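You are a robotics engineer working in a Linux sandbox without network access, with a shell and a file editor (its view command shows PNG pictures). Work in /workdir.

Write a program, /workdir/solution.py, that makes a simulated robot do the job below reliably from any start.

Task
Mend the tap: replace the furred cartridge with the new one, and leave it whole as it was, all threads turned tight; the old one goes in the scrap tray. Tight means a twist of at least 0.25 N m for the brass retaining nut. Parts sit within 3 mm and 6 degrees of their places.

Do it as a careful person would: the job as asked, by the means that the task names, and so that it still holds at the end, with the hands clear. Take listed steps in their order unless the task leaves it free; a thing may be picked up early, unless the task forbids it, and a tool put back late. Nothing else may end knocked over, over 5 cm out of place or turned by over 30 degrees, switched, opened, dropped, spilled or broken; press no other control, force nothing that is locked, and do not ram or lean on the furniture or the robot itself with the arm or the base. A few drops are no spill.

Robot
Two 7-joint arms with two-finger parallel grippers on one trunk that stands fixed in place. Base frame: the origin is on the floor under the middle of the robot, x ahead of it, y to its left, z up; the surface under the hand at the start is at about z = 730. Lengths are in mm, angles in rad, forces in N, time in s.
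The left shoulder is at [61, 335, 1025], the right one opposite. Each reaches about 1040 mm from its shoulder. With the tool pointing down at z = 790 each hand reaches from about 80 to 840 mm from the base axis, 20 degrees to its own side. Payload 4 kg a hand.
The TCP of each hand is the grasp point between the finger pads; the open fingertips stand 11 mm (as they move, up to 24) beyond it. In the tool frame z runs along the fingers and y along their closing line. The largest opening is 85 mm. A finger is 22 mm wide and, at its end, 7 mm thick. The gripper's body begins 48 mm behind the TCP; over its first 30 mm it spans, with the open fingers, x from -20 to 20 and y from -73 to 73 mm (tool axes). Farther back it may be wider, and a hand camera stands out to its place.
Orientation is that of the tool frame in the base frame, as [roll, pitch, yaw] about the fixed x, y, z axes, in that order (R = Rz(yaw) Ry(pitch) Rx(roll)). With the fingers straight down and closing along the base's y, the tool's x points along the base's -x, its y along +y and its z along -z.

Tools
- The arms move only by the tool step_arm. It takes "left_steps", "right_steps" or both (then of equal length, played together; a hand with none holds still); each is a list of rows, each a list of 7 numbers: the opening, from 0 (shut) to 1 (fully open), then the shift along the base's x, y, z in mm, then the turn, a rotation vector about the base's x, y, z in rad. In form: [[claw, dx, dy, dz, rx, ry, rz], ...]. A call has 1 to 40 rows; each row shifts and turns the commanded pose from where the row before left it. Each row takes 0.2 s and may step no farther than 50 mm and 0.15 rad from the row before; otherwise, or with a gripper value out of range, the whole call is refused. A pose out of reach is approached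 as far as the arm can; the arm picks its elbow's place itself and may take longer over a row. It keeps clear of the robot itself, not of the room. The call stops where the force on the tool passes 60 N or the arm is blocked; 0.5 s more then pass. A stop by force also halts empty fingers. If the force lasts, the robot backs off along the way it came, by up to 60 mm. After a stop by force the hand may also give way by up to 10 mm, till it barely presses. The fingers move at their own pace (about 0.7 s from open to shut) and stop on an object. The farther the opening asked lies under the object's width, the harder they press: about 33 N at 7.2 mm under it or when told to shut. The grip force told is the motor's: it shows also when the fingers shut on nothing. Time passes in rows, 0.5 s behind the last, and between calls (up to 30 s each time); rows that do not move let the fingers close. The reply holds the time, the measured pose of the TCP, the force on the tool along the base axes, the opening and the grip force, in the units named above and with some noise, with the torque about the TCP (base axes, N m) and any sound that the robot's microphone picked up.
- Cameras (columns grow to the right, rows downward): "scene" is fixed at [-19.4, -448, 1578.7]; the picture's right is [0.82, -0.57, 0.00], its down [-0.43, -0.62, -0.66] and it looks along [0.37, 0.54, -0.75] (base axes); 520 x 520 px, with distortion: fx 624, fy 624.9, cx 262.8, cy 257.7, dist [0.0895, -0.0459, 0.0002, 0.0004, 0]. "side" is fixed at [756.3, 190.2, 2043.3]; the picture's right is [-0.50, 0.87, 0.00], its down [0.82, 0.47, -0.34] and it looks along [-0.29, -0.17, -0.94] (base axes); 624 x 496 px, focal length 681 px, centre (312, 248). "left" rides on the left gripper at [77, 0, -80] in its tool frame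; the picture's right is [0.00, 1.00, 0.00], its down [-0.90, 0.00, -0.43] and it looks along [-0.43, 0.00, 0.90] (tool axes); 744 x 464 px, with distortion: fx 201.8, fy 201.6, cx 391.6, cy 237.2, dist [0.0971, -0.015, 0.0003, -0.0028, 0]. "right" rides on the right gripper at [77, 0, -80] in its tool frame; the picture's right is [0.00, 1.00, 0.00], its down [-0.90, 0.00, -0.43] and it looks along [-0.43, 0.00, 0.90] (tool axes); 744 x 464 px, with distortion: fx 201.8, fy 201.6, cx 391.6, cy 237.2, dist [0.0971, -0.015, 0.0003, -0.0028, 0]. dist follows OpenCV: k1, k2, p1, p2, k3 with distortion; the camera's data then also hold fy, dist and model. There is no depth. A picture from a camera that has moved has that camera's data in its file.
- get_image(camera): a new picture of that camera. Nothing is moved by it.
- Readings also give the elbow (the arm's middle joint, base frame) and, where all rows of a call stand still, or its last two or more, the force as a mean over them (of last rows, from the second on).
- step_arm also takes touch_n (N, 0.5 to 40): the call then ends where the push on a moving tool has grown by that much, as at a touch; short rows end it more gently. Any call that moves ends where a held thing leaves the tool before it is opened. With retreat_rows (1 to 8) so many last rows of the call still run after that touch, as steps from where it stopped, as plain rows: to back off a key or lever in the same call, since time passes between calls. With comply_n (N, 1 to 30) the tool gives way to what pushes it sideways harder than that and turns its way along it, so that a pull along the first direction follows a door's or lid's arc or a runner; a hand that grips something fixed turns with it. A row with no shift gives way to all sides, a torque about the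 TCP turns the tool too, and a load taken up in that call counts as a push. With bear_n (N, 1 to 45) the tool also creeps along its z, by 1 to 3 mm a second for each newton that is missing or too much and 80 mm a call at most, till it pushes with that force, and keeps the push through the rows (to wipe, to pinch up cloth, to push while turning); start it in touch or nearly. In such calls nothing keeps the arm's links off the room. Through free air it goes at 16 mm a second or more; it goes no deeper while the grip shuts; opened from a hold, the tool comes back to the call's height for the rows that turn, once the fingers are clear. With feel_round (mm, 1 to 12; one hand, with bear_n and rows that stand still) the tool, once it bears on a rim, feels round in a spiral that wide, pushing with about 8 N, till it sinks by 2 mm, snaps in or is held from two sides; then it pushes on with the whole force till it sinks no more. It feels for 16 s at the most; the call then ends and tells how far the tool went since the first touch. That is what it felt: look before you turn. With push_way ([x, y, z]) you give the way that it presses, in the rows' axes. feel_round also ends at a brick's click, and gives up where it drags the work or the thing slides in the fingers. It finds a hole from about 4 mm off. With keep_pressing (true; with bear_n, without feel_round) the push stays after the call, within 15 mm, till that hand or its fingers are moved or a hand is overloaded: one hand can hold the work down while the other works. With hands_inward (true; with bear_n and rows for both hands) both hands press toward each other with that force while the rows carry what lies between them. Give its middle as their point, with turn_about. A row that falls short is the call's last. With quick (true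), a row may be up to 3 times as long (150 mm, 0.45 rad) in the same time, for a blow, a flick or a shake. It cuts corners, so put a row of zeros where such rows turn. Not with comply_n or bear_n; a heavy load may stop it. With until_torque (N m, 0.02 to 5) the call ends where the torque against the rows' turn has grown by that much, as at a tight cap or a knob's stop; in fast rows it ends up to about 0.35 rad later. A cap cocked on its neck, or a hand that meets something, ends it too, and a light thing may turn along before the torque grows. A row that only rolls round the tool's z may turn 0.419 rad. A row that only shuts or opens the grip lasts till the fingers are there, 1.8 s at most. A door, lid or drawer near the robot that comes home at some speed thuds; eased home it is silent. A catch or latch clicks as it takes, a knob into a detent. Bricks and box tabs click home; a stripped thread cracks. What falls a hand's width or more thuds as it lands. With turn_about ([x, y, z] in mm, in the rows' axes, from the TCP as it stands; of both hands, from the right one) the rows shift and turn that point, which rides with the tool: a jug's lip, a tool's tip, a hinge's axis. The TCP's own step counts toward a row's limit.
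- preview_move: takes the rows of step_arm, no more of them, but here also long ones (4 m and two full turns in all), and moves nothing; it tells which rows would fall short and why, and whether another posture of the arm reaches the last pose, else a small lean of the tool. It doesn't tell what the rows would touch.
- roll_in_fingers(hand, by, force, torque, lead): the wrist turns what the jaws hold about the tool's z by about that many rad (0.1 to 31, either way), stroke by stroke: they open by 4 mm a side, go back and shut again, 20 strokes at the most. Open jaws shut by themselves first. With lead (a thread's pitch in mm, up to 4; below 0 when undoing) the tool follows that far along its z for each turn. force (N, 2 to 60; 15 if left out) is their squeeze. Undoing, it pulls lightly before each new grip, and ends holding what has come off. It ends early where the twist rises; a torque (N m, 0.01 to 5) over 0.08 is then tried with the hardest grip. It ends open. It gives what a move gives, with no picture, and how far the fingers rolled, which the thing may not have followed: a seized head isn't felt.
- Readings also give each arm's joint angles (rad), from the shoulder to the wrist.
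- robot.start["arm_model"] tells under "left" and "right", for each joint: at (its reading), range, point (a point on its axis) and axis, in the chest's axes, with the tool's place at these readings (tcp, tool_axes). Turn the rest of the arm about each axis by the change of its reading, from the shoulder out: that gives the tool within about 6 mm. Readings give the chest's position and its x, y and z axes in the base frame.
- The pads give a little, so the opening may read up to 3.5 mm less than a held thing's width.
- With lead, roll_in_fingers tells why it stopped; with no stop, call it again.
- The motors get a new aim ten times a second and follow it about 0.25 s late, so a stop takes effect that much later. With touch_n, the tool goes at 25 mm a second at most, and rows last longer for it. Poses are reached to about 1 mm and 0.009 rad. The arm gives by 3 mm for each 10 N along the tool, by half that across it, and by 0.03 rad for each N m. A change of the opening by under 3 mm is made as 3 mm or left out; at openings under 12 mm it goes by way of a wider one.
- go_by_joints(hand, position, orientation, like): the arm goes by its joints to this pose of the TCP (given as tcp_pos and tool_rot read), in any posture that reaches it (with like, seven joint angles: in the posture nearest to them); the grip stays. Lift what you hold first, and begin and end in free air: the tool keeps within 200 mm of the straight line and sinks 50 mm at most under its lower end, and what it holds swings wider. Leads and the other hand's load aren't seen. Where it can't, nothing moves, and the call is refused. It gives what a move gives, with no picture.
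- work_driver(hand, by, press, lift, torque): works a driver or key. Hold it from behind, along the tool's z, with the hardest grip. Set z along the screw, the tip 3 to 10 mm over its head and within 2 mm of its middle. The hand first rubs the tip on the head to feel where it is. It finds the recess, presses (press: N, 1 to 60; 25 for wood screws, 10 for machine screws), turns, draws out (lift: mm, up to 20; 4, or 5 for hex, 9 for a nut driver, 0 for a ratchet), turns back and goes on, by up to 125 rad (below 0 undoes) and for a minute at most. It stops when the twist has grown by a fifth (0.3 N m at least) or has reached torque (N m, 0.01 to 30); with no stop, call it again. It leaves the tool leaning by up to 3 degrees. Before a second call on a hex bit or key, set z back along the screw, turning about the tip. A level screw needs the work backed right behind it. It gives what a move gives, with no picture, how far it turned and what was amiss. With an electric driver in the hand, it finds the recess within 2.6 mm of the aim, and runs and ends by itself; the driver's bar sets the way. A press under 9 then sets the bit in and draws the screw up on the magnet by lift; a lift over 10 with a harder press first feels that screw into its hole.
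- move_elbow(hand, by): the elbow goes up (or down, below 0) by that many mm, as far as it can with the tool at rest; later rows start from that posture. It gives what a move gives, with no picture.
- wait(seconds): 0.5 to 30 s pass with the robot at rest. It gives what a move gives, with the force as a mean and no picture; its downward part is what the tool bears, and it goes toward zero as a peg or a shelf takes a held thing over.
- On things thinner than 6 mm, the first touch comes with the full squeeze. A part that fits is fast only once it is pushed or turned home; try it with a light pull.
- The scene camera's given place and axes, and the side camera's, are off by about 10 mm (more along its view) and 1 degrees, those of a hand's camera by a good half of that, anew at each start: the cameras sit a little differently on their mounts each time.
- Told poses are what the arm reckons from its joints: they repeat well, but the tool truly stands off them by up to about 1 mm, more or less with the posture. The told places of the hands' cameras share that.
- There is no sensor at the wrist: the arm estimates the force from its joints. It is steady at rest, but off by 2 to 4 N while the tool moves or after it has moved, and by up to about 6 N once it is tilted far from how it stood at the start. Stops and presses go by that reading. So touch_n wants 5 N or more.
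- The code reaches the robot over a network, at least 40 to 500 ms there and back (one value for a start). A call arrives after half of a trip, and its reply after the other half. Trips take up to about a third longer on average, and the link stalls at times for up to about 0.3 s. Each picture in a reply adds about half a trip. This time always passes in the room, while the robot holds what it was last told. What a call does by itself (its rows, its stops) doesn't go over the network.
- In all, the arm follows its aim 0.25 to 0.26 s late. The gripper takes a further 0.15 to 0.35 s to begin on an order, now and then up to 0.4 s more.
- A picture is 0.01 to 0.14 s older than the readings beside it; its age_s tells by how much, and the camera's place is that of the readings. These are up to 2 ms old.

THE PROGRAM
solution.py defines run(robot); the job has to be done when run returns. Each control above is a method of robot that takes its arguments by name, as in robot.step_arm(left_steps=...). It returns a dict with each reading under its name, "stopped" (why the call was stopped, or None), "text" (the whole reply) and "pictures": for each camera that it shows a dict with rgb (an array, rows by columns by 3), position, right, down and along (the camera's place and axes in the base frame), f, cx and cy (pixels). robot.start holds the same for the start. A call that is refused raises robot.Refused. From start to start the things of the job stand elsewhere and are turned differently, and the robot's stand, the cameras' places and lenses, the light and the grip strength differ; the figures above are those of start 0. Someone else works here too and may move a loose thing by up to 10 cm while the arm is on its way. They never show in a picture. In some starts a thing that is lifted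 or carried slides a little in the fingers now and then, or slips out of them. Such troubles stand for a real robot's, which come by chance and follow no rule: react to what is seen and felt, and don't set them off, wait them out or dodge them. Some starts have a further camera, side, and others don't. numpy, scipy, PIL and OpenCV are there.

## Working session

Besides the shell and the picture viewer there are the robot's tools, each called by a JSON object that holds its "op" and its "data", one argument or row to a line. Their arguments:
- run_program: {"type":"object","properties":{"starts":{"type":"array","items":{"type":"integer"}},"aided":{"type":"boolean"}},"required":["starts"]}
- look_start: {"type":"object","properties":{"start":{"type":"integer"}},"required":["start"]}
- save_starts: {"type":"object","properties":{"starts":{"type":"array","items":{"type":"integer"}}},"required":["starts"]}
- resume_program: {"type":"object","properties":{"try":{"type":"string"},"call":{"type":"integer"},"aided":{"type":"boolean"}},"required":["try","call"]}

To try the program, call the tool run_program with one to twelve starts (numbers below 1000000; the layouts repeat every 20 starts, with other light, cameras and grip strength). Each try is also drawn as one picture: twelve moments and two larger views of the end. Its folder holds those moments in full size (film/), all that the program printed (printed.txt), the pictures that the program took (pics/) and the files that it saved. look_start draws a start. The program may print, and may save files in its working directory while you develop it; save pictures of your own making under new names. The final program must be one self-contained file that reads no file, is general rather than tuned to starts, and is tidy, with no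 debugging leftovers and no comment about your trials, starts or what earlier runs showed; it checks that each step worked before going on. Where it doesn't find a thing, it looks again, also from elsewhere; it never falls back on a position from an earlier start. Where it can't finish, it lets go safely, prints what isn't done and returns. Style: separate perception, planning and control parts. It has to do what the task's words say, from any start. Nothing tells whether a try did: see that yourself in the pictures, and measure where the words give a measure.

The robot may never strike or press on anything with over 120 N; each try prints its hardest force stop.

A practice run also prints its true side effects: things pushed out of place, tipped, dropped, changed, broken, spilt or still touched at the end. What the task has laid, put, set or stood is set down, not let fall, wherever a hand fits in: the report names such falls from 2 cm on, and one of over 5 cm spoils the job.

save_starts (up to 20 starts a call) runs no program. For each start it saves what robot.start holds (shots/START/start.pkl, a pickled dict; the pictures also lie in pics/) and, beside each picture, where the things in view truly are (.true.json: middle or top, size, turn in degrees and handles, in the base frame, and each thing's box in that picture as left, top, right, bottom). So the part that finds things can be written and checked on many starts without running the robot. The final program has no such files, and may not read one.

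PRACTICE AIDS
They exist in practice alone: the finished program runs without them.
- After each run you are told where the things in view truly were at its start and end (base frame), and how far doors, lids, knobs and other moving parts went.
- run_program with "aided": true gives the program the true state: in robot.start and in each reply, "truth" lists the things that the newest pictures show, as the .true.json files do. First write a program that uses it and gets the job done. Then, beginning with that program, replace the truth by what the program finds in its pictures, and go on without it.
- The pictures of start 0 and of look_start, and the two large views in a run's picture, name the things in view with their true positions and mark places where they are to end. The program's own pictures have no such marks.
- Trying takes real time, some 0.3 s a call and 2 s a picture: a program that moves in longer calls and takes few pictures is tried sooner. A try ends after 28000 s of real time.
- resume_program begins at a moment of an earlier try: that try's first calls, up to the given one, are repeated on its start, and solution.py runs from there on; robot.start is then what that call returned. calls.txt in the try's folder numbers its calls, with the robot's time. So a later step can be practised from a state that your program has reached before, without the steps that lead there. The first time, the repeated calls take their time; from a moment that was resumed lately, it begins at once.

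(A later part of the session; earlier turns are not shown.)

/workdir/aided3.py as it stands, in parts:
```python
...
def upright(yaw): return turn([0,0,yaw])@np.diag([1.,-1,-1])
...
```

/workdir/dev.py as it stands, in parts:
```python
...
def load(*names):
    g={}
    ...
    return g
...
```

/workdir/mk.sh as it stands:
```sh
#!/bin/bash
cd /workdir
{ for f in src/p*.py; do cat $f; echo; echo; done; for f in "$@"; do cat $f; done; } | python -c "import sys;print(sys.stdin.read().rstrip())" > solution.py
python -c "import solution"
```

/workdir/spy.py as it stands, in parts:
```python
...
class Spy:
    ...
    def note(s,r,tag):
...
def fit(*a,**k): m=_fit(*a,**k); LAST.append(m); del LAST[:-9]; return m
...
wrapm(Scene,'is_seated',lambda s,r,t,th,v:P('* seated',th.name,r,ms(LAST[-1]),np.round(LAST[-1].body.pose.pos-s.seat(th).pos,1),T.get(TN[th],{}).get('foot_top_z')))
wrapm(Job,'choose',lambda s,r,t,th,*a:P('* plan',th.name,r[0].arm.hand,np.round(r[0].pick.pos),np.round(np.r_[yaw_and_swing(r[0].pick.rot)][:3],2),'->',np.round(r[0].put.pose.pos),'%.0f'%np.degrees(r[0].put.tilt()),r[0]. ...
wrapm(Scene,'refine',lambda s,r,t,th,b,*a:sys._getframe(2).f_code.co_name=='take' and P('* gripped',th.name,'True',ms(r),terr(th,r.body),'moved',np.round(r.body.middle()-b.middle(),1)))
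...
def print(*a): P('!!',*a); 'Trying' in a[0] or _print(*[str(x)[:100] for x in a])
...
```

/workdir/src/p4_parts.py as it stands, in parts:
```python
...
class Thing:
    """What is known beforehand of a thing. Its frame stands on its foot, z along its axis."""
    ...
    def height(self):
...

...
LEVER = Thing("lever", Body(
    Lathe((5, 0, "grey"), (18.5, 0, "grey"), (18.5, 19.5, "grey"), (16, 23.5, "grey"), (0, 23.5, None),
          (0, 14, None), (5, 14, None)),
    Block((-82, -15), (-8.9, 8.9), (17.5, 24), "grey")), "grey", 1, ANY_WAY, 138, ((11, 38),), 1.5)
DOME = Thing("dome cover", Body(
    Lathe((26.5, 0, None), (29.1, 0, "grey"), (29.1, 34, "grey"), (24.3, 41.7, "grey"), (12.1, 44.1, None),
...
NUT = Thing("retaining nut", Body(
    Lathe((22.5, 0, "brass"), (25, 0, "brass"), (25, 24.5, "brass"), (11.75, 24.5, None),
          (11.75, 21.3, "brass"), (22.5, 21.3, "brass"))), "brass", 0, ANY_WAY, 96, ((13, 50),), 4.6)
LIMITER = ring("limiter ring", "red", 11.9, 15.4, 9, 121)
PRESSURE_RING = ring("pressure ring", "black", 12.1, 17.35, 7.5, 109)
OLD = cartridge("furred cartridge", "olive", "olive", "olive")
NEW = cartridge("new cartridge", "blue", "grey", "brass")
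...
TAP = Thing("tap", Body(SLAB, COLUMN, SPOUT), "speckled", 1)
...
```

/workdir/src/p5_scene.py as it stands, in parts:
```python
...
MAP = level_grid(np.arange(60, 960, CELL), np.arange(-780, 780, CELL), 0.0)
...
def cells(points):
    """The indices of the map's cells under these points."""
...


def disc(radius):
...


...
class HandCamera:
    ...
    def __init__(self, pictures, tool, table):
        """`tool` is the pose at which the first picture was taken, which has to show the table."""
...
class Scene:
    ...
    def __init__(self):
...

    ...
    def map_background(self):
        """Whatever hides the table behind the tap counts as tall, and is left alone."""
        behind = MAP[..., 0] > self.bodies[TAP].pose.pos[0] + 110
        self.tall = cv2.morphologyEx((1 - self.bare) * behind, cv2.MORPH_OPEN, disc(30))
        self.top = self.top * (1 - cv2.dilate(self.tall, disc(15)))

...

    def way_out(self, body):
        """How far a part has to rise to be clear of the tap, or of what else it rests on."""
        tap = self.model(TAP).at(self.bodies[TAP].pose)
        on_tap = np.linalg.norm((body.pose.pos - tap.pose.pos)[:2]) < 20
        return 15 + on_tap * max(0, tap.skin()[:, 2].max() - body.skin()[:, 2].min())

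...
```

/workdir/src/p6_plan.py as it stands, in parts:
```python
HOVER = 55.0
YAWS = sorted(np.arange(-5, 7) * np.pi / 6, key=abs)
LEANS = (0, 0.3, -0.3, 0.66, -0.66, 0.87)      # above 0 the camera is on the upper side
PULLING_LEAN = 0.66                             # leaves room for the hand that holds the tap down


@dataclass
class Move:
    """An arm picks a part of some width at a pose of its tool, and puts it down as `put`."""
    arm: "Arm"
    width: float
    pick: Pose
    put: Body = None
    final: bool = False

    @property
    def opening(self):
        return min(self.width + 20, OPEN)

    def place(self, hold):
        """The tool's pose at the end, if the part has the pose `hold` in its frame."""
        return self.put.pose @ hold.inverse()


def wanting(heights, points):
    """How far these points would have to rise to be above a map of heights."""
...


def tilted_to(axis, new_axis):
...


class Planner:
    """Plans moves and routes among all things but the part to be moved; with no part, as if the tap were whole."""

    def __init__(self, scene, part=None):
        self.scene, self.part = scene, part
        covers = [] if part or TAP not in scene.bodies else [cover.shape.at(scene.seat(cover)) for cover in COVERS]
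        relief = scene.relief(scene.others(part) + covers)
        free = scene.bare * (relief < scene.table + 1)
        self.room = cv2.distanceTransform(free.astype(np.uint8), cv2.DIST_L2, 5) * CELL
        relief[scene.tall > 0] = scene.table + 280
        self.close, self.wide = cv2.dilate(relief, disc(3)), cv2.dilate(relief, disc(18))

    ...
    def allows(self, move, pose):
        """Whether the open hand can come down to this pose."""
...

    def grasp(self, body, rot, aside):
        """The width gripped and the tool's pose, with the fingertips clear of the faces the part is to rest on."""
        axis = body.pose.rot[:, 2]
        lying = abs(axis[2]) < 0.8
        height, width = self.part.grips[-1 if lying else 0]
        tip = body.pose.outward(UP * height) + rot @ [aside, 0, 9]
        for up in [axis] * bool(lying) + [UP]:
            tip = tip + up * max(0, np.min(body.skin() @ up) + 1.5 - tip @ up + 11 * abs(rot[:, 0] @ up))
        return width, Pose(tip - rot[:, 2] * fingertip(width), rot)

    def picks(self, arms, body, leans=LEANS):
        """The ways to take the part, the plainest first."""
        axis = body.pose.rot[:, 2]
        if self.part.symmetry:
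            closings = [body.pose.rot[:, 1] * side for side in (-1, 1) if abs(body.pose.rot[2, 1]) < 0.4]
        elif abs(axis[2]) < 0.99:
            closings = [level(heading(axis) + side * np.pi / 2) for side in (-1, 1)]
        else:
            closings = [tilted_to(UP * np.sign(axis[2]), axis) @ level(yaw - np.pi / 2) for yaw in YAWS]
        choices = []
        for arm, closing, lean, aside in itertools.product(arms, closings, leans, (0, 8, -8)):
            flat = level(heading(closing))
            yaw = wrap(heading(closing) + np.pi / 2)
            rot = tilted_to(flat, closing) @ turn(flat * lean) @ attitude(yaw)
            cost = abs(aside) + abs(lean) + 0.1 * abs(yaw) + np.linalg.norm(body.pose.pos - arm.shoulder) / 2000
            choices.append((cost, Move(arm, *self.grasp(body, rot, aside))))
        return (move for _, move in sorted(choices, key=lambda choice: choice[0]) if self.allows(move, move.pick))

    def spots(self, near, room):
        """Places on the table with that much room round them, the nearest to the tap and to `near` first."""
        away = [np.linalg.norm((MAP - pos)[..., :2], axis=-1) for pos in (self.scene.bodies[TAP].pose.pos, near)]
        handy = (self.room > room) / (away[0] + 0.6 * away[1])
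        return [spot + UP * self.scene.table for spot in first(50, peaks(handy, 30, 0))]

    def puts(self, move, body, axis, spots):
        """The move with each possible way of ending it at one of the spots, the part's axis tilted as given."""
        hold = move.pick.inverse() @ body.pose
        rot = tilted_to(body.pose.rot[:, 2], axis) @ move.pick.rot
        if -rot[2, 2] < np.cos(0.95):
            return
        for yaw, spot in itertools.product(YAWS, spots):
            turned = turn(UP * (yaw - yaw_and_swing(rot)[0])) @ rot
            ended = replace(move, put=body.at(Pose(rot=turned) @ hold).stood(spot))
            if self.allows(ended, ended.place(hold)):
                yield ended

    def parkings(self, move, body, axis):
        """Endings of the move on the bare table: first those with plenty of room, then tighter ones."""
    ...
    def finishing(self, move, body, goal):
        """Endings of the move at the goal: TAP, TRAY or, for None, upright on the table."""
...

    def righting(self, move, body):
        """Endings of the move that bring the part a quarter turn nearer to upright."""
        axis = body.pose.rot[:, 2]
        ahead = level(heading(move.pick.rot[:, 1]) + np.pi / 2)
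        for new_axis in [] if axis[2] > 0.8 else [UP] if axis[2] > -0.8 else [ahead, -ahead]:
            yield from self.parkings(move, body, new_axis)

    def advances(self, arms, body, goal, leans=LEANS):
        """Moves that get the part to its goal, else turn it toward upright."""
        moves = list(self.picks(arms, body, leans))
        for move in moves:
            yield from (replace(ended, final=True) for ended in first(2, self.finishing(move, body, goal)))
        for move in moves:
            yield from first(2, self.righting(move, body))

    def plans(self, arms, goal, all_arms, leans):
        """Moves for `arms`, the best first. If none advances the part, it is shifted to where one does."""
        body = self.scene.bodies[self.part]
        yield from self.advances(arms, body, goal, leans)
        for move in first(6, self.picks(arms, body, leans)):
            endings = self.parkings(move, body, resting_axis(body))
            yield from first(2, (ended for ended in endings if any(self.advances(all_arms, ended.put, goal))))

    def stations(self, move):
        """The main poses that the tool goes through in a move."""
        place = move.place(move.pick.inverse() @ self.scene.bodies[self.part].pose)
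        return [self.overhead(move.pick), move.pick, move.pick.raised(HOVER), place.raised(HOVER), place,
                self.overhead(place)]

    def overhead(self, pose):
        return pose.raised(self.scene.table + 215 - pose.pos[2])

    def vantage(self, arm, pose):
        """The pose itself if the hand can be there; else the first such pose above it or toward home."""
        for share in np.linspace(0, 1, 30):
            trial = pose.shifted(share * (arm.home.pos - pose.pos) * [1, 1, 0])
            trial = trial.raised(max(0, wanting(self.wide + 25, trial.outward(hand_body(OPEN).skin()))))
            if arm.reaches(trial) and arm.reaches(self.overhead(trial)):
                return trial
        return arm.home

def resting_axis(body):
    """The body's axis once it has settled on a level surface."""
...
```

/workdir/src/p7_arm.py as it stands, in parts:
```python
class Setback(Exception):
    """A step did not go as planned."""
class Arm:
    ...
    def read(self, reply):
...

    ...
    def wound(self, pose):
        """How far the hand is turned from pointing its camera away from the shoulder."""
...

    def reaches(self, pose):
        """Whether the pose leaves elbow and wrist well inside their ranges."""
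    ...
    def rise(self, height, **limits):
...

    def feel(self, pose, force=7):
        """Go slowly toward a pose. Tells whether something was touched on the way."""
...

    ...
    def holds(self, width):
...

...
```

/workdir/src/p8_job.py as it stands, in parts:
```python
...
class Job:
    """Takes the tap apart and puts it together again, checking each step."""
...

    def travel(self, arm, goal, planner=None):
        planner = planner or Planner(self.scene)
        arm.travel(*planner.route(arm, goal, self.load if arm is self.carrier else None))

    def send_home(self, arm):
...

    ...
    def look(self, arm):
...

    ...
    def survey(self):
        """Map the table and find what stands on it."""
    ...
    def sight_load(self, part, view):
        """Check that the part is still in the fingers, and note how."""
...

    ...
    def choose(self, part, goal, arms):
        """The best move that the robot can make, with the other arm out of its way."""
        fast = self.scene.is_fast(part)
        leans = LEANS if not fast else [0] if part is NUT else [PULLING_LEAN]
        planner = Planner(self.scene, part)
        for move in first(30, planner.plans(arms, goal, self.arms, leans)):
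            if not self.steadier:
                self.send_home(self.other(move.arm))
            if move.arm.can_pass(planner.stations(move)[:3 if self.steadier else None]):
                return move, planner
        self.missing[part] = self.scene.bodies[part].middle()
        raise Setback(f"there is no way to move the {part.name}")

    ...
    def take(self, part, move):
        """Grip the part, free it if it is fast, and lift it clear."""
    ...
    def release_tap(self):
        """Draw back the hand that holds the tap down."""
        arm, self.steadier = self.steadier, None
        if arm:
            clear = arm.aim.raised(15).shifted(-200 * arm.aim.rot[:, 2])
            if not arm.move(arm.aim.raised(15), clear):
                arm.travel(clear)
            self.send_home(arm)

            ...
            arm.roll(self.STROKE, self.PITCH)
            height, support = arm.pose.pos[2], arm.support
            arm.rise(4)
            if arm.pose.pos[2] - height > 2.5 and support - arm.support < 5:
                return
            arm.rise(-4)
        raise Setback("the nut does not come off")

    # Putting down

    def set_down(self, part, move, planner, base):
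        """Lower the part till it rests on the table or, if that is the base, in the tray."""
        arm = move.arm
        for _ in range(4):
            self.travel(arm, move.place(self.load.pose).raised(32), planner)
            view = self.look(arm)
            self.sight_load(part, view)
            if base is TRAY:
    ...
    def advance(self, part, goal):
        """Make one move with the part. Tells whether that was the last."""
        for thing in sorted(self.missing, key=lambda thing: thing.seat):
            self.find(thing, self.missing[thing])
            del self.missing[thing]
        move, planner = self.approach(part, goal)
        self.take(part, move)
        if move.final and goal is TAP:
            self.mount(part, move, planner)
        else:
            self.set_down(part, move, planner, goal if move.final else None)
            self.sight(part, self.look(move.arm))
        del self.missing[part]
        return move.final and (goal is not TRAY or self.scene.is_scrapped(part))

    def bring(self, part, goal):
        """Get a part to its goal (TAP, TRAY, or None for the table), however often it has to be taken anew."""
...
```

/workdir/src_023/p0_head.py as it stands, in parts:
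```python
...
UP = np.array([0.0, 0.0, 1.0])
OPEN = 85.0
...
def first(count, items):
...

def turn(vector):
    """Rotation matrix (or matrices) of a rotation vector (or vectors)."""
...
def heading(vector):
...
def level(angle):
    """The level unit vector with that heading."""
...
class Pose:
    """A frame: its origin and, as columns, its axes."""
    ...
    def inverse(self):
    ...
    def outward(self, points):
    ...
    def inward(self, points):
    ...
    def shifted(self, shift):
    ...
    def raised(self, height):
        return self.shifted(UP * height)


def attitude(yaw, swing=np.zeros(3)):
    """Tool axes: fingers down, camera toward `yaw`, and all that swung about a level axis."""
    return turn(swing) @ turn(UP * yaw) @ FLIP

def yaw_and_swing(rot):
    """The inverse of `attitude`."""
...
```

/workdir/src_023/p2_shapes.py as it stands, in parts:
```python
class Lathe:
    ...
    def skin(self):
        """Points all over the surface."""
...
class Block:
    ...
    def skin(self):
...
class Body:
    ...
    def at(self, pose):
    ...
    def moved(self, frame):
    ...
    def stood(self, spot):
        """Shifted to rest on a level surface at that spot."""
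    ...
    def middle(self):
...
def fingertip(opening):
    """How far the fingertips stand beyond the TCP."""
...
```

View /workdir/view/a.png

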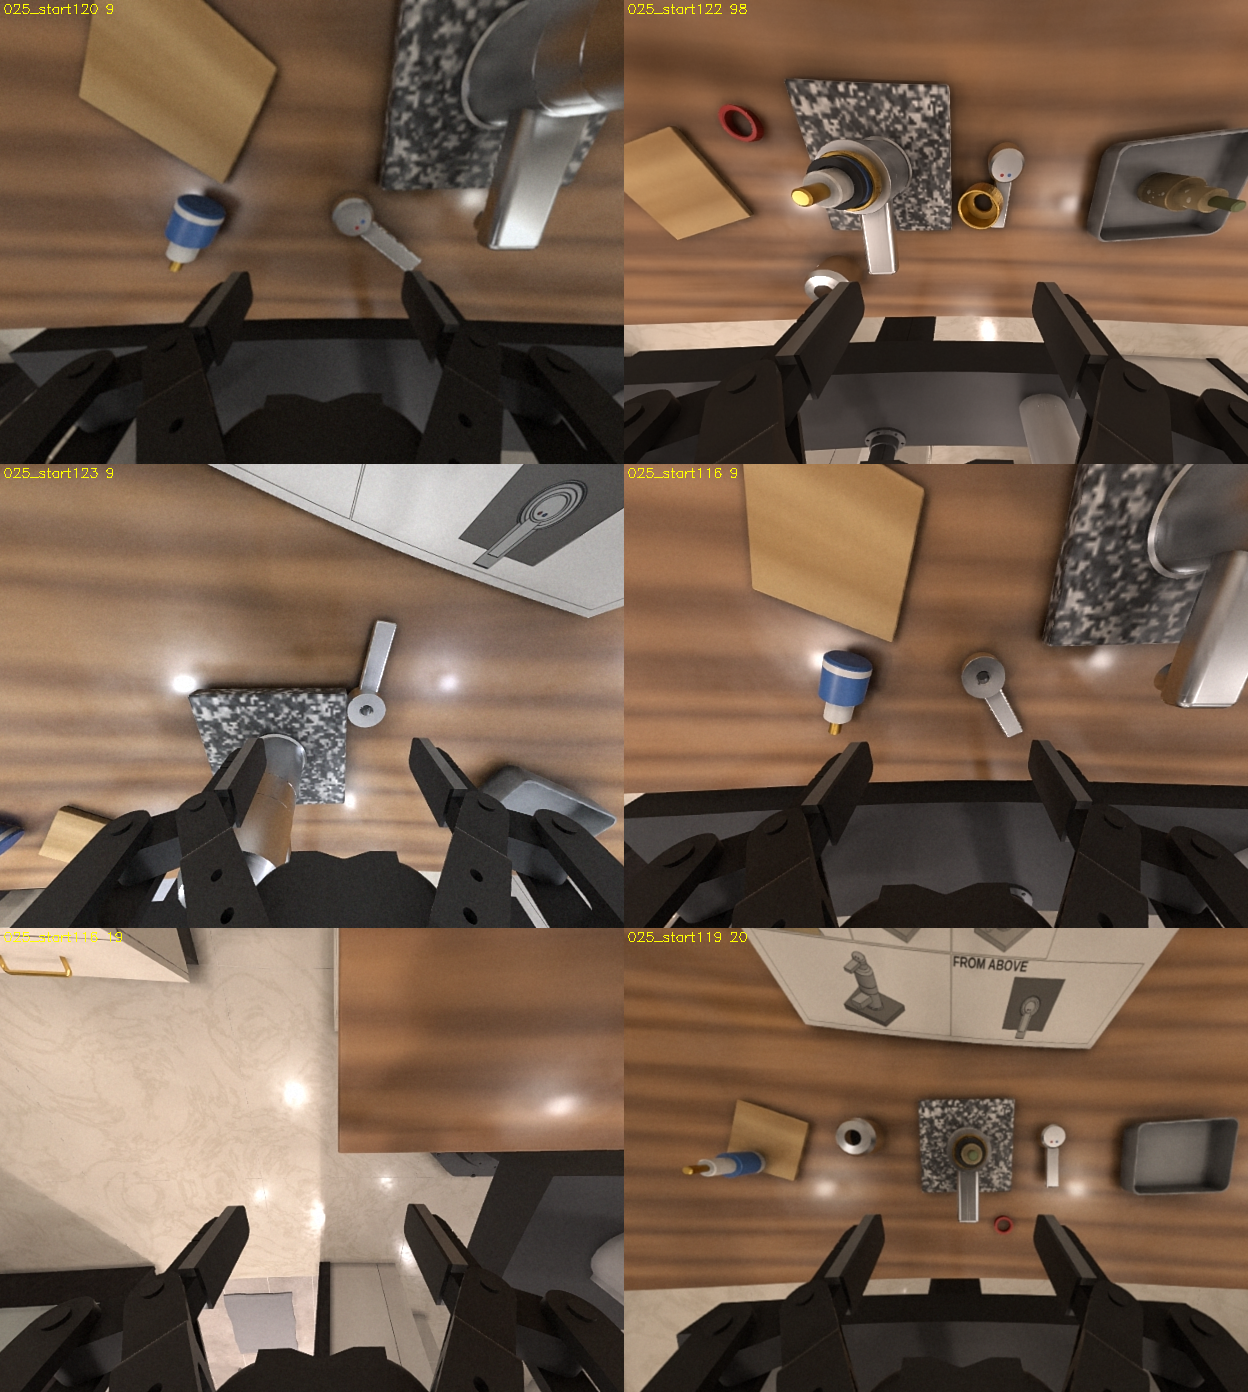

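```bash
cd /workdir && cp -r src src_025 && python - <<'P'
def sub(f,a,b,n=1):
    s=open(f).read(); assert s.count(a)==n,(f,a,s.count(a)); open(f,'w').write(s.replace(a,b))
f='src/p5_scene.py'
sub(f,"self.top = self.top * (1 - cv2.dilate(self.tall, disc(15)))","self.top = cv2.erode(self.top * (1 - self.tall), disc(15))")
f='src/p6_plan.py'
sub(f,'''PULLING_LEAN = 0.66                             # leaves room for the hand that holds the tap down
''','''PULLING_LEAN = 0.66                             # leaves room for the hand that holds the tap down
MEETING = np.array([450.0, 0.0, 1030.0])        # where a part changes hands
''')
sub(f,'''    """An arm picks a part of some width at a pose of its tool, and puts it down as `put`."""''','''    """An arm picks a part of some width at a pose of its tool, and leaves it as `put`.

    With no width, the shut fingertips drag the part. With a sequel, the other hand takes it over in mid air.
    """''')
sub(f,'''    final: bool = False

    @property
    def opening(self):
        return min(self.width + 20, OPEN)
''','''    final: bool = False
    sequel: "Move" = None

    @property
    def opening(self):
        return min(self.width + 20, OPEN) if self.width else 0
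''')
sub(f,'''    def __init__(self, scene, part=None):
        self.scene, self.part = scene, part
''','''    def __init__(self, scene, arms, part=None):
        self.scene, self.arms, self.part = scene, arms, part
''')
sub(f,'''        height, width = self.part.grips[-1 if lying else 0]
''','''        height, width = self.part.grips[-1 if lying else 0]
        if abs(rot[:, 1] @ axis) > 0.7:
            width = self.part.height()
''')
sub(f,'''            closings = [body.pose.rot[:, 1] * side for side in (-1, 1) if abs(body.pose.rot[2, 1]) < 0.4]''','''            closings = [way * side for way in body.pose.rot.T[1:] if abs(way[2]) < 0.4 for side in (-1, 1)]''')
sub(f,'''        away = [np.linalg.norm((MAP - pos)[..., :2], axis=-1) for pos in (self.scene.bodies[TAP].pose.pos, near)]
        handy = (self.room > room) / (away[0] + 0.6 * away[1])
''','''        tap = self.scene.bodies[TAP].pose
        away = [np.linalg.norm((MAP - pos)[..., :2], axis=-1) for pos in (tap.pos, near)]
        toward_edge = np.maximum(-40 - tap.inward(MAP)[..., 0], 0)
        handy = (self.room > room) / (away[0] + 0.6 * away[1] + toward_edge)
''')
sub(f,'"""Places on the table with that much room round them, the nearest to the tap and to `near` first."""','"""Places on the table with that much room round them, first those beside the tap and close to `near`."""')
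s=open(f).read()
a=s.index('    def righting('); b=s.index('    def stations(')
s=s[:a]+'''    def righting(self, move, body):
        """Endings of the move that stand the part upright on the table."""
        if abs(body.pose.rot[2, 2]) <= 0.8:
            yield from self.parkings(move, body, UP)
        if body.pose.rot[2, 2] < (0.8 if self.part is LEVER else -0.8):
            yield from self.handovers(move, body)

    def handovers(self, move, body):
        """Endings of the move that show the part's top to the other hand, which takes it and sets it down."""
        taker, hold = self.arms[move.arm is self.arms[0]], move.pick.inverse() @ body.pose
        (height, width), along, crosswise = self.part.grips[0], 0, heading(hold.rot[1])
        if self.part is LEVER:
            (along, height, width), crosswise = LEVER_HANDLE, 0
        for spin, half_turn in itertools.product(YAWS, (0, np.pi)):
            shown = body.at(Pose(MEETING, turn([-taker.side * np.pi / 2, 0, 0]) @ turn(UP * spin)))
            grip = Pose([along, 0, height - 9 + fingertip(width)], attitude(crosswise + half_turn))
            giving, taking = replace(move, put=shown), Move(taker, width, shown.pose @ grip)
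            if all(arm.reaches(pose) and abs(arm.wound(pose)) < 1.7
                   for arm, pose in ((move.arm, giving.place(hold)), (taker, taking.pick))):
                yield from (replace(giving, sequel=ended) for ended in first(1, self.parkings(taking, shown, UP)))

    def advances(self, arms, body, goal, leans=LEANS):
        """Moves that get the part to its goal, else stand it upright."""
        moves = list(self.picks(arms, body, leans))
        for move in moves:
            yield from (replace(ended, final=True) for ended in first(2, self.finishing(move, body, goal)))
        for move in moves:
            yield from first(2, self.righting(move, body))

    def drags(self, arms, body):
        """Moves that drag the part clear of what hems it in, the shortest first."""
        ground, foot = self.scene.ground(self.part), body.skin()[:, 2].min()
        flat = body.at(Pose(rot=tilted_to(body.pose.rot[:, 2], resting_axis(body)) @ body.pose.rot))
        for length, angle in itertools.product((30, 50, 75), YAWS):
            shifts = np.outer([0, 0.5, 1], length * level(angle))
            halfway, put = (flat.stood(np.r_[spot[:2], min(ground[cells(spot)], foot + 3)])
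                            for spot in body.middle() + shifts[1:])
            if (wanting(self.close, halfway.skin()) > 4 or wanting(self.close, put.skin()) > 2
                    or not self.scene.top[cells(put.skin())].all()):
                continue
            for lean, yaw, arm in itertools.product(LEANS, YAWS, arms):
                rot = turn(level(yaw - np.pi / 2) * lean) @ attitude(yaw)
                tip = body.pose.outward(UP * self.part.height() / 2)
                move = Move(arm, 0, Pose(tip - rot[:, 2] * fingertip(0), rot), put)
                if all(self.allows(move, move.pick.shifted(shift)) for shift in shifts):
                    yield move
                    break

    def plans(self, arms, goal, leans):
        """Moves for `arms`, the best first. If none advances the part, it is shifted to where one does."""
        body = self.scene.bodies[self.part]

        def useful(moves):
            return first(2, (move for move in moves if any(self.advances(self.arms, move.put, goal))))

        yield from self.advances(arms, body, goal, leans)
        for move in first(6, self.picks(arms, body, leans)):
            yield from useful(self.parkings(move, body, resting_axis(body)))
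        if not self.scene.is_on_tap(body):
            yield from useful(self.drags(arms, body))

'''+s[b:]
open(f,'w').write(s)
f='src/p5_scene.py'
sub(f,'''    def way_out(self, body):''','''    def is_on_tap(self, body):
        return np.linalg.norm((body.pose.pos - self.bodies[TAP].pose.pos)[:2]) < 20

    def way_out(self, body):''')
sub(f,'''        on_tap = np.linalg.norm((body.pose.pos - tap.pose.pos)[:2]) < 20
        return 15 + on_tap * max(''','''        return 15 + self.is_on_tap(body) * max(''')
sub('src/p4_parts.py','''DOME = Thing(''','''LEVER_HANDLE = (-42, 17, 18)    # where to take its handle: along it, height above its foot, width
DOME = Thing(''')
f='src/p8_job.py'
s=open(f).read()
s=s.replace('Planner(self.scene, part)','self.planner(part)').replace('Planner(self.scene)','self.planner()')
open(f,'w').write(s)
sub(f,'''    def travel(self, arm, goal, planner=None):''','''    def planner(self, part=None):
        return Planner(self.scene, self.arms, part)

    def travel(self, arm, goal, planner=None):''')
sub(f,'planner.plans(arms, goal, self.arms, leans)','planner.plans(arms, goal, leans)')
sub(f,'''    # Putting down
''','''    def drag(self, part, move):
        """Press on the part with the shut fingertips and draw it along. It has to be found anew after that."""
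        arm, shift = move.arm, move.put.middle() - self.scene.bodies[part].middle()
        self.missing[part] = move.put.middle()
        arm.travel(move.pick.raised(HOVER - 5))
        if arm.feel(move.pick.raised(-10)):
            arm.rise(-2)
        arm.move(arm.aim.shifted(shift * [1, 1, 0]), pace=5, touch_n=20)
        arm.rise(HOVER, pace=20)

    def hand_over(self, part, move):
        """Pass the part to the other hand, and turn that hand down."""
        giver, taker, pick = move.arm, move.sequel.arm, move.sequel.pick
        giver.travel(giver.aim.raised(MEETING[2] - giver.aim.pos[2]), move.place(self.load.pose))
        self.sight_load(part, self.look(giver))
        giver.travel(move.place(self.load.pose))
        taker.claw = move.sequel.opening
        taker.travel(pick.backed(90))
        if taker.move(pick, pace=5, touch_n=10):
            taker.grip(0)
        leaver = giver if taker.holds(move.sequel.width) else taker
        leaver.grip(leaver.opening + 20)
        if leaver is giver:
            self.carrier, self.load = taker, self.load.moved(taker.pose.inverse() @ giver.pose)
        leaver.travel(leaver.aim.backed(90), pace=15)
        self.send_home(leaver)
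        if leaver is taker:
            raise Setback(f"the other hand did not get hold of the {part.name}")
        taker.travel(Pose(taker.aim.pos, move.sequel.place(self.load.pose).rot))
        match = fit(self.load.moved(taker.pose), [self.look(taker)], [], shifts(3, np.eye(3)))
        self.load = match.body.moved(taker.pose.inverse())

    # Putting down
''')
sub(f,'''        self.take(part, move)
        if move.final''','''        if not move.width:
            self.drag(part, move)
            return False
        self.take(part, move)
        if move.sequel:
            self.hand_over(part, move)
            move = move.sequel
        if move.final''')
sub(f,"clear = arm.aim.raised(15).shifted(-200 * arm.aim.rot[:, 2])","clear = arm.aim.raised(15).backed(200)")
sub('src/p0_head.py','''        return self.shifted(UP * height)
''','''        return self.shifted(UP * height)

    def backed(self, way):
        """Drawn back along its own z."""
        return self.shifted(-way * self.rot[:, 2])
''')
sub('spy.py',"r[0].final,'%.1fs'%t","r[0].final,'drag'*(not r[0].width),'handover'*bool(r[0].sequel),'%.1fs'%t")
P
./mk.sh spy.py; for s in 120 122 123 116; do grep -n -m1 -A3 'DROP' runs/025_start$s/out.txt | cut -c1-120; done; grep -B3 -m1 'no way' runs/025_start122/out.txt | cut -c1-100; grep 'DROP' -A3 runs/025_start122/out.txt | tail -4 | cut -c1-100;  grep -B12 -m1 'pic.* advance/find' runs/025_start120/out.txt | cut -c1-100
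```

```text
47:!! DROP advance/set_down/travel 3 14 [409.4, -5.3, 926.9] 38.1
48-  #42 t101 advance/set_down/travel r [409.4, -5.3, 926.9] F [0.5, 0.7, 0.4] Tz 0.02 op 0.0 DROPPED by hook  
49-!! Trying again: the right hand did not arrive (xxxxxxxxxxxxxxxxxxxxxxxxxxxxDROPPED by hook)
50-  #43 t102 let_go r [409.4, -5.3, 926.9] F [0.4, 0.4, 0.3] Tz 0.06 op 0.0   
54:!! DROP advance/set_down/travel 11 13 [534.2, -207.6, 788.8] 38.1
55-  #49 t118 advance/set_down/travel r [534.2, -207.6, 788.8] F [-0.7, 1.8, 1.3] Tz 0.06 op 0.0 DROPPED by hook  
56-!! Trying again: the right hand did not arrive (xxxxxxxxxxxxxxxxxxxxxxxxxxxxDROPPED by hook)
57-  #50 t119 let_go r [534.2, -207.6, 788.8] F [-1.1, 1.7, 1.4] Tz 0.07 op 0.0   
47:!! DROP advance/set_down/travel 8 13 [579.2, -124.7, 869.5] 38.0
48-  #42 t104 advance/set_down/travel r [579.2, -124.7, 869.5] F [0.4, 1.2, -0.4] Tz 0.07 op 0.0 DROPPED by hook  
49-!! Trying again: the right hand did not arrive (xxxxxxxxxxxxxxxxxxxxxxxxxxxxDROPPED by hook)
50-  #43 t105 let_go r [579.2, -124.7, 869.5] F [0.5, 1.2, -0.4] Tz 0.05 op 0.0   
47:!! DROP advance/set_down/travel 8 14 [354.2, -1.4, 856.9] 38.0
48-  #42 t103 advance/set_down/travel r [354.2, -1.4, 856.9] F [-0.1, 2.0, 1.0] Tz -0.27 op 0.0 DROPPED by hook  
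49-!! Trying again: the right hand did not arrive (xxxxxxxxxxxxxxxxxxxxxxxxxxxxDROPPED by hook)
50-  #43 t104 let_go r [354.2, -1.4, 856.9] F [-0.2, 2.0, 1.1] Tz -0.27 op 0.0   
  #439 pic77 advance/find/look_at/look/picture
* search retaining nut ['m0.33(e0.33 w0.33 c0.68 s0.98) [ 489. -182.  745.]'] err [-0.8 -0.9 -8.8] t
* examine retaining nut True m0.58(e0.58 w0.51 c0.60 s0.95) err [-0.4  0.2 -2.3] tilt 155/156
!! Trying again: there is no way to move the retaining nut
!! Trying again: the right hand did not arrive (xxxxxxxxxxxxxxxxxxxxxxxxxxxxDROPPED by hook)
  #429 t894 let_go r [503.4, -207.7, 810.2] F [-0.1, 0.7, -0.5] Tz -0.02 op 0.0   
  #430 t896 let_go r [503.4, -207.7, 810.2] F [0.1, 0.5, -0.6] Tz -0.02 op 14.8   
  #431 t897 let_go r [502.8, -207.5, 865.1] F [-0.4, 1.1, -0.2] Tz 0.04 op 14.8   
  #37 t93 advance/take/release_tap l [384.3, 147.4, 951.5] F [1.2, -1.1, -0.9] Tz -0.15 op 0.0   
  #38 t96 advance/take/release_tap/send_home/travel l [480.7, 334.8, 1080.4] F [-0.2, -1.3, -2.2] Tz
  #39 t97 advance/take/release_tap/send_home l [480.4, 334.8, 1080.2] F [0.4, -0.6, -1.6] Tz -0.13 o
!! DROP advance/set_down/travel 3 14 [409.4, -5.3, 926.9] 38.1
  #42 t101 advance/set_down/travel r [409.4, -5.3, 926.9] F [0.5, 0.7, 0.4] Tz 0.02 op 0.0 DROPPED b
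!! Trying again: the right hand did not arrive (xxxxxxxxxxxxxxxxxxxxxxxxxxxxDROPPED by hook)
  #43 t102 let_go r [409.4, -5.3, 926.9] F [0.4, 0.4, 0.3] Tz 0.06 op 0.0   
  #44 t103 let_go r [409.4, -5.3, 926.9] F [0.6, 0.6, 0.3] Tz 0.04 op 15.0   
  #45 t105 let_go r [409.3, -5.5, 981.8] F [0.5, 0.7, 0.1] Tz 0.02 op 15.0   
  #46 t109 let_go/send_home/travel r [479.7, -335.8, 1079.2] F [-0.7, -0.6, -1.2] Tz -0.05 op 15.0  
  #47 t110 let_go/send_home r [480.4, -335.2, 1080.2] F [0.3, 0.9, 0.8] Tz -0.05 op 15.0   
  #48 t116 advance/find/look_at/travel r [410.1, -4.9, 979.1] F [2.2, 0.4, -0.2] Tz 0.01 op 85.3   
  #49 pic7 advance/find/look_at/look/picture
```

```bash
cd /workdir && cat > res.py <<'P'

def _run(robot):
    job=Job(robot); job.scene.mounted=MOUNTED; job.survey()
    for p,xy in LOOSE: job.missing[p]=np.array([*xy,740.])
    try:
        for s in STEPS: job.bring(*s)
        print('done')
    except (Lost,Setback) as e: print(f'Stopped {e}')
P
cat > cfg.py <<'P'

MOUNTED=[OLD,PRESSURE_RING,NUT,LIMITER,DOME]; LOOSE=[(LEVER,(450,-20))]; STEPS=[(LEVER,None),(LEVER,TAP)]
P
./mk.sh spy.py res.py cfg.py; sed -n 44,49p runs/025_start123/calls.txt | cut -c1-100
```

```text
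44 106.4 s step_arm
45 107.5 s step_arm
46 111.4 s step_arm
47 113.1 s go_by_joints
48 118.0 s step_arm
49 118.0 s get_image
```

{"op": "resume_program", "data": {
  "try": "025_start123",
  "call": 47,
  "aided": true
}}

```text
start 123: the program ran to its end; ended at 437 s after 133 calls; force stops 0; side effects: none; picture: runs/026_start123/film.png
truly, at the start (base frame, mm): new cartridge middle [485.0, 341.0, 747.0], turned -38.0 degrees; chrome dome cover middle [581.0, -20.0, 845.0], turned -90.0 degrees; chrome tap lever middle [550.0, -20.0, 881.0], turned -90.0 degrees; scrap tray top [484.0, -320.0, 734.0], turned -116.0 degrees; spares board middle [435.0, 235.0, 734.0], turned -128.0 degrees; mixer tap body middle [565.0, -20.0, 783.0], turned -90.0 degrees; scrap tray middle [484.0, -320.0, 744.0], turned -116.0 degrees
truly, at the end (base frame, mm): new cartridge middle [485.0, 341.0, 747.0], turned -38.0 degrees; chrome dome cover middle [581.0, -20.0, 845.0], turned -90.0 degrees; chrome tap lever middle [550.0, -19.0, 881.0], turned -92.0 degrees; scrap tray top [484.0, -320.0, 734.0], turned -116.0 degrees; mixer tap body middle [565.0, -20.0, 783.0], turned -90.0 degrees; mixer tap leaflet middle [872.0, -123.0, 863.0], turned -108.0 degrees; spares board middle [435.0, 235.0, 734.0], turned -128.0 degrees; scrap tray middle [484.0, -320.0, 744.0], turned -116.0 degrees
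done
```

```bash
cd /workdir && grep -h '^\*\|!!\|drag\|hand_over' runs/026_start123/out.txt | cut -c1-170 | sed -n 5,60p
```

```text
* search lever ['m0.77(e0.82 w0.59 c0.71 s0.95) [ 653. -118.  740.]'] err [-2.6 -0.7  1. ] tilt 180/178 49s
* search lever ['m0.80(e0.80 w0.75 c0.83 s1.00) [ 654. -118.  740.]'] err [-1.1 -0.7  1. ] tilt 180/178 17s
* examine lever True m0.69(e0.69 w0.62 c0.83 s1.00) err [-1.1 -0.7  1. ] tilt 180/178
* plan lever right [ 638. -114.  766.] [ 0.52  0.   -0.  ] -> [ 664. -129.  754.] 180 False drag  0.2s
* follow lever True m0.70(e0.70 w0.70 c0.85 s0.96) err [-0.8 -1.2  1. ] tilt 180/178 0s
* plan lever right [ 638. -115.  766.] [ 0.52  0.   -0.  ] -> [ 664. -130.  754.] 180 False drag  0.2s
  #23 t224 advance/drag r [638.0, -114.9, 816.1] F [0.4, 1.9, 0.1] Tz -0.06 op 0.0   
  #24 t227 advance/drag r [637.8, -114.6, 777.9] F [0.9, 0.4, 0.6] Tz 0.05 op 0.0 d): the force on the tool changed by as mu  
  #25 t228 advance/drag r [638.0, -114.2, 777.8] F [-0.5, 0.0, 3.7] Tz 0.07 op 0.0   
  #26 t230 advance/drag r [664.4, -128.5, 777.4] F [-2.0, 1.0, 2.4] Tz -0.06 op 0.0   
  #27 t231 advance/drag r [664.1, -129.2, 830.0] F [0.0, 2.1, -0.7] Tz -0.04 op 0.0   
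* search lever ['m0.87(e0.87 w0.67 c0.84 s1.00) [ 680. -131.  740.]'] err [-1.2 -0.1  1. ] tilt 180/178 51s
* search lever ['m0.91(e0.91 w0.84 c0.81 s1.00) [ 680. -131.  740.]'] err [-1.3 -0.4  1. ] tilt 180/178 13s
* examine lever True m0.82(e0.82 w0.69 c0.83 s1.00) err [-1.3 -0.4  1. ] tilt 180/178
* plan lever right [ 667. -129.  759.] [-0.2  -0.06 -0.29] -> [ 450.    0. 1030.] 90 False  handover 0.1s
* follow lever True m0.77(e0.77 w0.69 c0.78 s1.00) err [-0.8  0.1  1. ] tilt 180/178 0s
* plan lever right [ 667. -128.  759.] [-0.19 -0.06 -0.29] -> [ 450.    0. 1030.] 90 False  handover 0.1s
* gripped lever True m0.58(e0.58 w0.56 c0.70 s1.00) err [-0.2  0.5  1. ] tilt 180/178 moved [0.6 0.3 0. ]
  #44 t303 advance/hand_over r [449.9, -3.4, 1033.3] F [-0.8, -0.1, -2.0] Tz -0.17 op 38.0   
  #45 pic13 advance/hand_over/look/picture
* held lever m0.47(e0.47 w0.50 c0.59 s1.00) -> m0.47(e0.47 w0.50 c0.59 s1.00) moved [ 0.   0.  -0.3] 0.0deg err [-1.5 -0.6 -1.4] tilt 90/88
  #46 t304 advance/hand_over r [449.8, -5.2, 1033.2] F [-1.0, 0.1, -2.4] Tz -0.22 op 38.0   
  #47 t310 advance/hand_over l [428.1, 121.6, 1066.4] F [-8.5, 0.7, 1.6] Tz 1.2 op 38.5   
  #48 t314 advance/hand_over l [428.4, 32.2, 1066.0] F [-7.8, 1.3, 1.5] Tz 1.12 op 38.5   
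  #49 t315 advance/hand_over l [429.8, 32.8, 1066.6] F [-5.6, 1.0, 3.5] Tz 1.06 op 20.0   
  #50 t317 advance/hand_over r [450.1, -4.4, 1033.4] F [-0.4, -0.3, -2.3] Tz -0.18 op 58.0   
  #51 t319 advance/hand_over r [462.4, -90.7, 1009.6] F [0.4, 0.2, 0.4] Tz 0.13 op 58.0   
  #52 t326 advance/hand_over/send_home/travel r [480.3, -333.4, 1078.9] F [0.2, 2.2, -1.0] Tz 0.04 op 58.0   
  #53 t328 advance/hand_over/send_home r [480.1, -334.1, 1079.7] F [-0.2, 0.6, -1.4] Tz 0.0 op 58.0   
  #54 t334 advance/hand_over l [428.6, 31.9, 1065.6] F [-0.7, -2.9, 1.1] Tz -0.02 op 20.0   
  #55 pic14 advance/hand_over/look/picture
* held lever m0.40(e0.40 w0.49 c0.90 s0.69) -> m0.40(e0.40 w0.49 c0.90 s0.69) moved [0.  0.  0.1] 0.0deg err [-2.3 -0.6 -1.3] tilt 0/2
* follow lever True m0.61(e0.65 w0.47 c0.70 s1.00) err [-0.7 -0.6 -1. ] tilt 0/0 0s
* plan lever left [525. 117. 755.] [ 0.01  0.   -0.  ] -> [526. 117. 730.] 0 True   0.1s
* follow lever True m0.60(e0.66 w0.46 c0.70 s1.00) err [-0.2 -0.8 -1. ] tilt 0/0 0s
* plan lever left [525. 117. 755.] [ 0.01  0.   -0.  ] -> [526. 117. 730.] 0 True   0.1s
* gripped lever True m0.49(e0.51 w0.38 c0.69 s1.00) err [ 0.3 -0.3 -1. ] tilt 0/0 moved [0.4 0.3 0. ]
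* held lever m0.45(e0.45 w0.37 c0.67 s1.00) -> m0.45(e0.45 w0.37 c0.67 s1.00) moved [0. 0. 0.] 0.0deg err [-0.2 -0.3 -1.5] tilt 0/0
* follow lever True m0.59(e0.62 w0.46 c0.70 s1.00) err [-0.3 -0.7 -1. ] tilt 0/0 0s
* plan lever left [526. 116. 755.] [-0.  0. -0.] -> [513. 155. 730.] 0 False   0.4s
* follow lever True m0.54(e0.62 w0.41 c0.70 s1.00) err [-0.3 -0.7 -1. ] tilt 0/0 0s
* plan lever left [526. 116. 755.] [-0.  0. -0.] -> [513. 155. 730.] 0 False   0.4s
* gripped lever True m0.50(e0.51 w0.39 c0.68 s1.00) err [ 0.5  0.4 -1. ] tilt 0/0 moved [ 0.8 -0.1  0. ]
* held lever m0.46(e0.46 w0.38 c0.68 s1.00) -> m0.46(e0.46 w0.38 c0.68 s1.00) moved [0. 0. 0.] 0.0deg err [-0.  -0.3 -1.3] tilt 0/0
* follow lever True m0.64(e0.64 w0.51 c0.71 s1.00) err [-0.2 -0.7 -1. ] tilt 0/0 0s
* plan lever right [506. 160. 755.] [ 2.61  0.   -0.  ] -> [581. -20. 868.] 0 True   0.2s
* follow lever True m0.76(e0.76 w0.62 c0.60 s1.00) err [ 0.6 -0.6 -1. ] tilt 0/0 0s
* plan lever right [506. 159. 755.] [ 2.62  0.   -0.  ] -> [581. -20. 868.] 0 True   0.1s
* gripped lever True m0.65(e0.65 w0.53 c0.54 s0.80) err [ 0.3 -0.1 -1. ] tilt 0/0 moved [-0.4  0.4  0. ]
* held lever m0.48(e0.48 w0.48 c0.61 s0.80) -> m0.48(e0.48 w0.48 c0.61 s0.80) moved [0. 0. 1.] 0.0deg err [-0.3 -1.4  1.5] tilt 0/3
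* follow tap True m0.50(e0.50 w0.54 c0.73 s2.25) err [-0.9 -0.7 -0.5] tilt 0/0 0s
* follow tap True m0.45(e0.45 w0.37 c0.84 s2.22) err [-0.8 -0.5 -0.5] tilt 0/0 0s
* seated lever True m0.48(e0.48 w0.56 c0.89 s0.68) [-0.  -0.5 -0.4] [868.0, 894.0]
!! done
```

View /workdir/runs/026_start123/film.png

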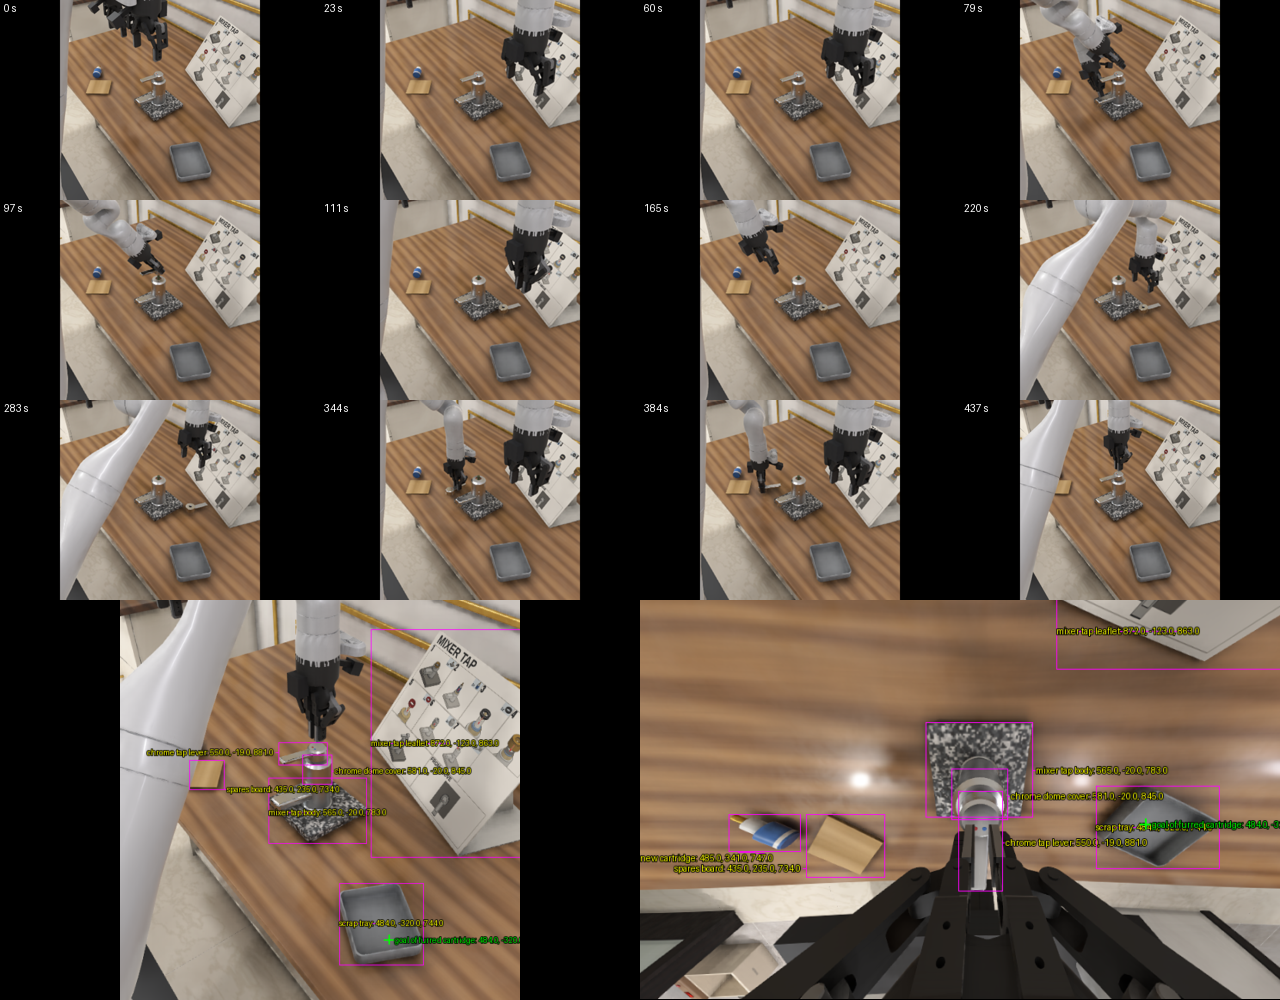

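```bash
cd /workdir && python - <<'P'
def sub(f,a,b,n=1):
    s=open(f).read(); assert s.count(a)==n,(f,a,s.count(a)); open(f,'w').write(s.replace(a,b))
f='src/p6_plan.py'
sub(f,"for spin, half_turn in itertools.product(YAWS, (0, np.pi)):","for half_turn, spin in itertools.product((0, np.pi), YAWS):")
sub(f,'''        for yaw, spot in itertools.product(YAWS, spots):
            turned = turn(UP * (yaw - yaw_and_swing(rot)[0])) @ rot
''','''        own_yaw = heading(rot @ hold.rot[:, 0]) if self.part is LEVER else yaw_and_swing(rot)[0]
        for yaw, spot in itertools.product(YAWS, spots):
            turned = turn(UP * (yaw - own_yaw)) @ rot
''')
sub(f,"            yield from first(2, self.righting(move, body))","            yield from (replace(ended, final=goal is None) for ended in first(2, self.righting(move, body)))")
sub('src/p8_job.py',"move = move.sequel\n","move = replace(move.sequel, final=move.final)\n")
P
./mk.sh spy.py res.py cfg.py; sed -n 430,435p runs/025_start122/calls.txt
```

```text
430 895.7 s step_arm
431 897.2 s step_arm
432 901.2 s step_arm
433 903.7 s go_by_joints
434 907.7 s step_arm
435 908.0 s get_image
```

{"op": "resume_program", "data": {
  "try": "025_start120",
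  "call": 47,
  "aided": true
}}

```text
start 120: the program ran to its end; ended at 377 s after 93 calls; force stops 0; side effects: none; picture: runs/027_start120/film.png
truly, at the start (base frame, mm): new cartridge middle [309.0, 232.0, 747.0], turned 56.0 degrees; chrome dome cover middle [431.0, -20.0, 845.0], turned -90.0 degrees; chrome tap lever middle [400.0, -20.0, 881.0], turned -90.0 degrees; scrap tray top [407.0, -274.0, 734.0], turned -119.0 degrees; scrap tray middle [407.0, -274.0, 744.0], turned -119.0 degrees; spares board middle [427.0, 207.0, 734.0], turned -126.0 degrees; mixer tap body middle [415.0, -20.0, 783.0], turned -90.0 degrees; mixer tap leaflet middle [694.0, 91.0, 863.0], turned -95.0 degrees
truly, at the end (base frame, mm): new cartridge middle [309.0, 232.0, 747.0], turned 56.0 degrees; chrome dome cover middle [431.0, -20.0, 845.0], turned -90.0 degrees; chrome tap lever middle [400.0, -20.0, 881.0], turned -91.0 degrees; scrap tray top [407.0, -274.0, 734.0], turned -119.0 degrees; mixer tap body middle [415.0, -20.0, 783.0], turned -90.0 degrees; spares board middle [427.0, 207.0, 734.0], turned -126.0 degrees; mixer tap leaflet middle [694.0, 91.0, 863.0], turned -95.0 degrees; scrap tray middle [407.0, -274.0, 744.0], turned -119.0 degrees
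done
```

{"op": "resume_program", "data": {
  "try": "025_start116",
  "call": 47,
  "aided": true
}}

```text
start 116: the program ran to its end; ended at 348 s after 104 calls; force stops 0; side effects: none; picture: runs/028_start116/film.png
truly, at the start (base frame, mm): new cartridge middle [309.0, 185.0, 747.0], turned 67.0 degrees; chrome dome cover middle [431.0, -70.0, 845.0], turned -90.0 degrees; chrome tap lever middle [400.0, -70.0, 881.0], turned -90.0 degrees; scrap tray top [390.0, -321.0, 734.0], turned -110.0 degrees; scrap tray middle [390.0, -321.0, 744.0], turned -110.0 degrees; mixer tap body middle [415.0, -70.0, 783.0], turned -90.0 degrees; mixer tap leaflet middle [696.0, -198.0, 863.0], turned -79.0 degrees; spares board middle [422.0, 165.0, 734.0], turned -111.0 degrees
truly, at the end (base frame, mm): new cartridge middle [309.0, 185.0, 747.0], turned 67.0 degrees; chrome dome cover middle [431.0, -70.0, 845.0], turned -90.0 degrees; chrome tap lever middle [400.0, -70.0, 881.0], turned -90.0 degrees; scrap tray top [390.0, -321.0, 734.0], turned -110.0 degrees; mixer tap body middle [415.0, -70.0, 783.0], turned -90.0 degrees; spares board middle [422.0, 165.0, 734.0], turned -111.0 degrees; mixer tap leaflet middle [696.0, -198.0, 863.0], turned -79.0 degrees; scrap tray middle [390.0, -321.0, 744.0], turned -110.0 degrees
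done
```

```bash
cd /workdir && cat > cfg.py <<'P'

MOUNTED=[NEW,PRESSURE_RING]; LOOSE=[(NUT,(490,-181))]; STEPS=[(NUT,TAP),(LIMITER,TAP),(DOME,TAP),(LEVER,TAP)]
_survey=Job.survey
def survey(s):
    _survey(s)
    for p,xyz in ((LEVER,(506,-207,730)),(DOME,(379,18,730)),(LIMITER,(567,69,730)),(OLD,(506,-384,734))):
        s.scene.note(p,Pose(np.array(xyz)+[31*(p is LEVER),0,0]))
Job.survey=survey
P
./mk.sh spy.py res.py cfg.py
```

```text
(no output)
```

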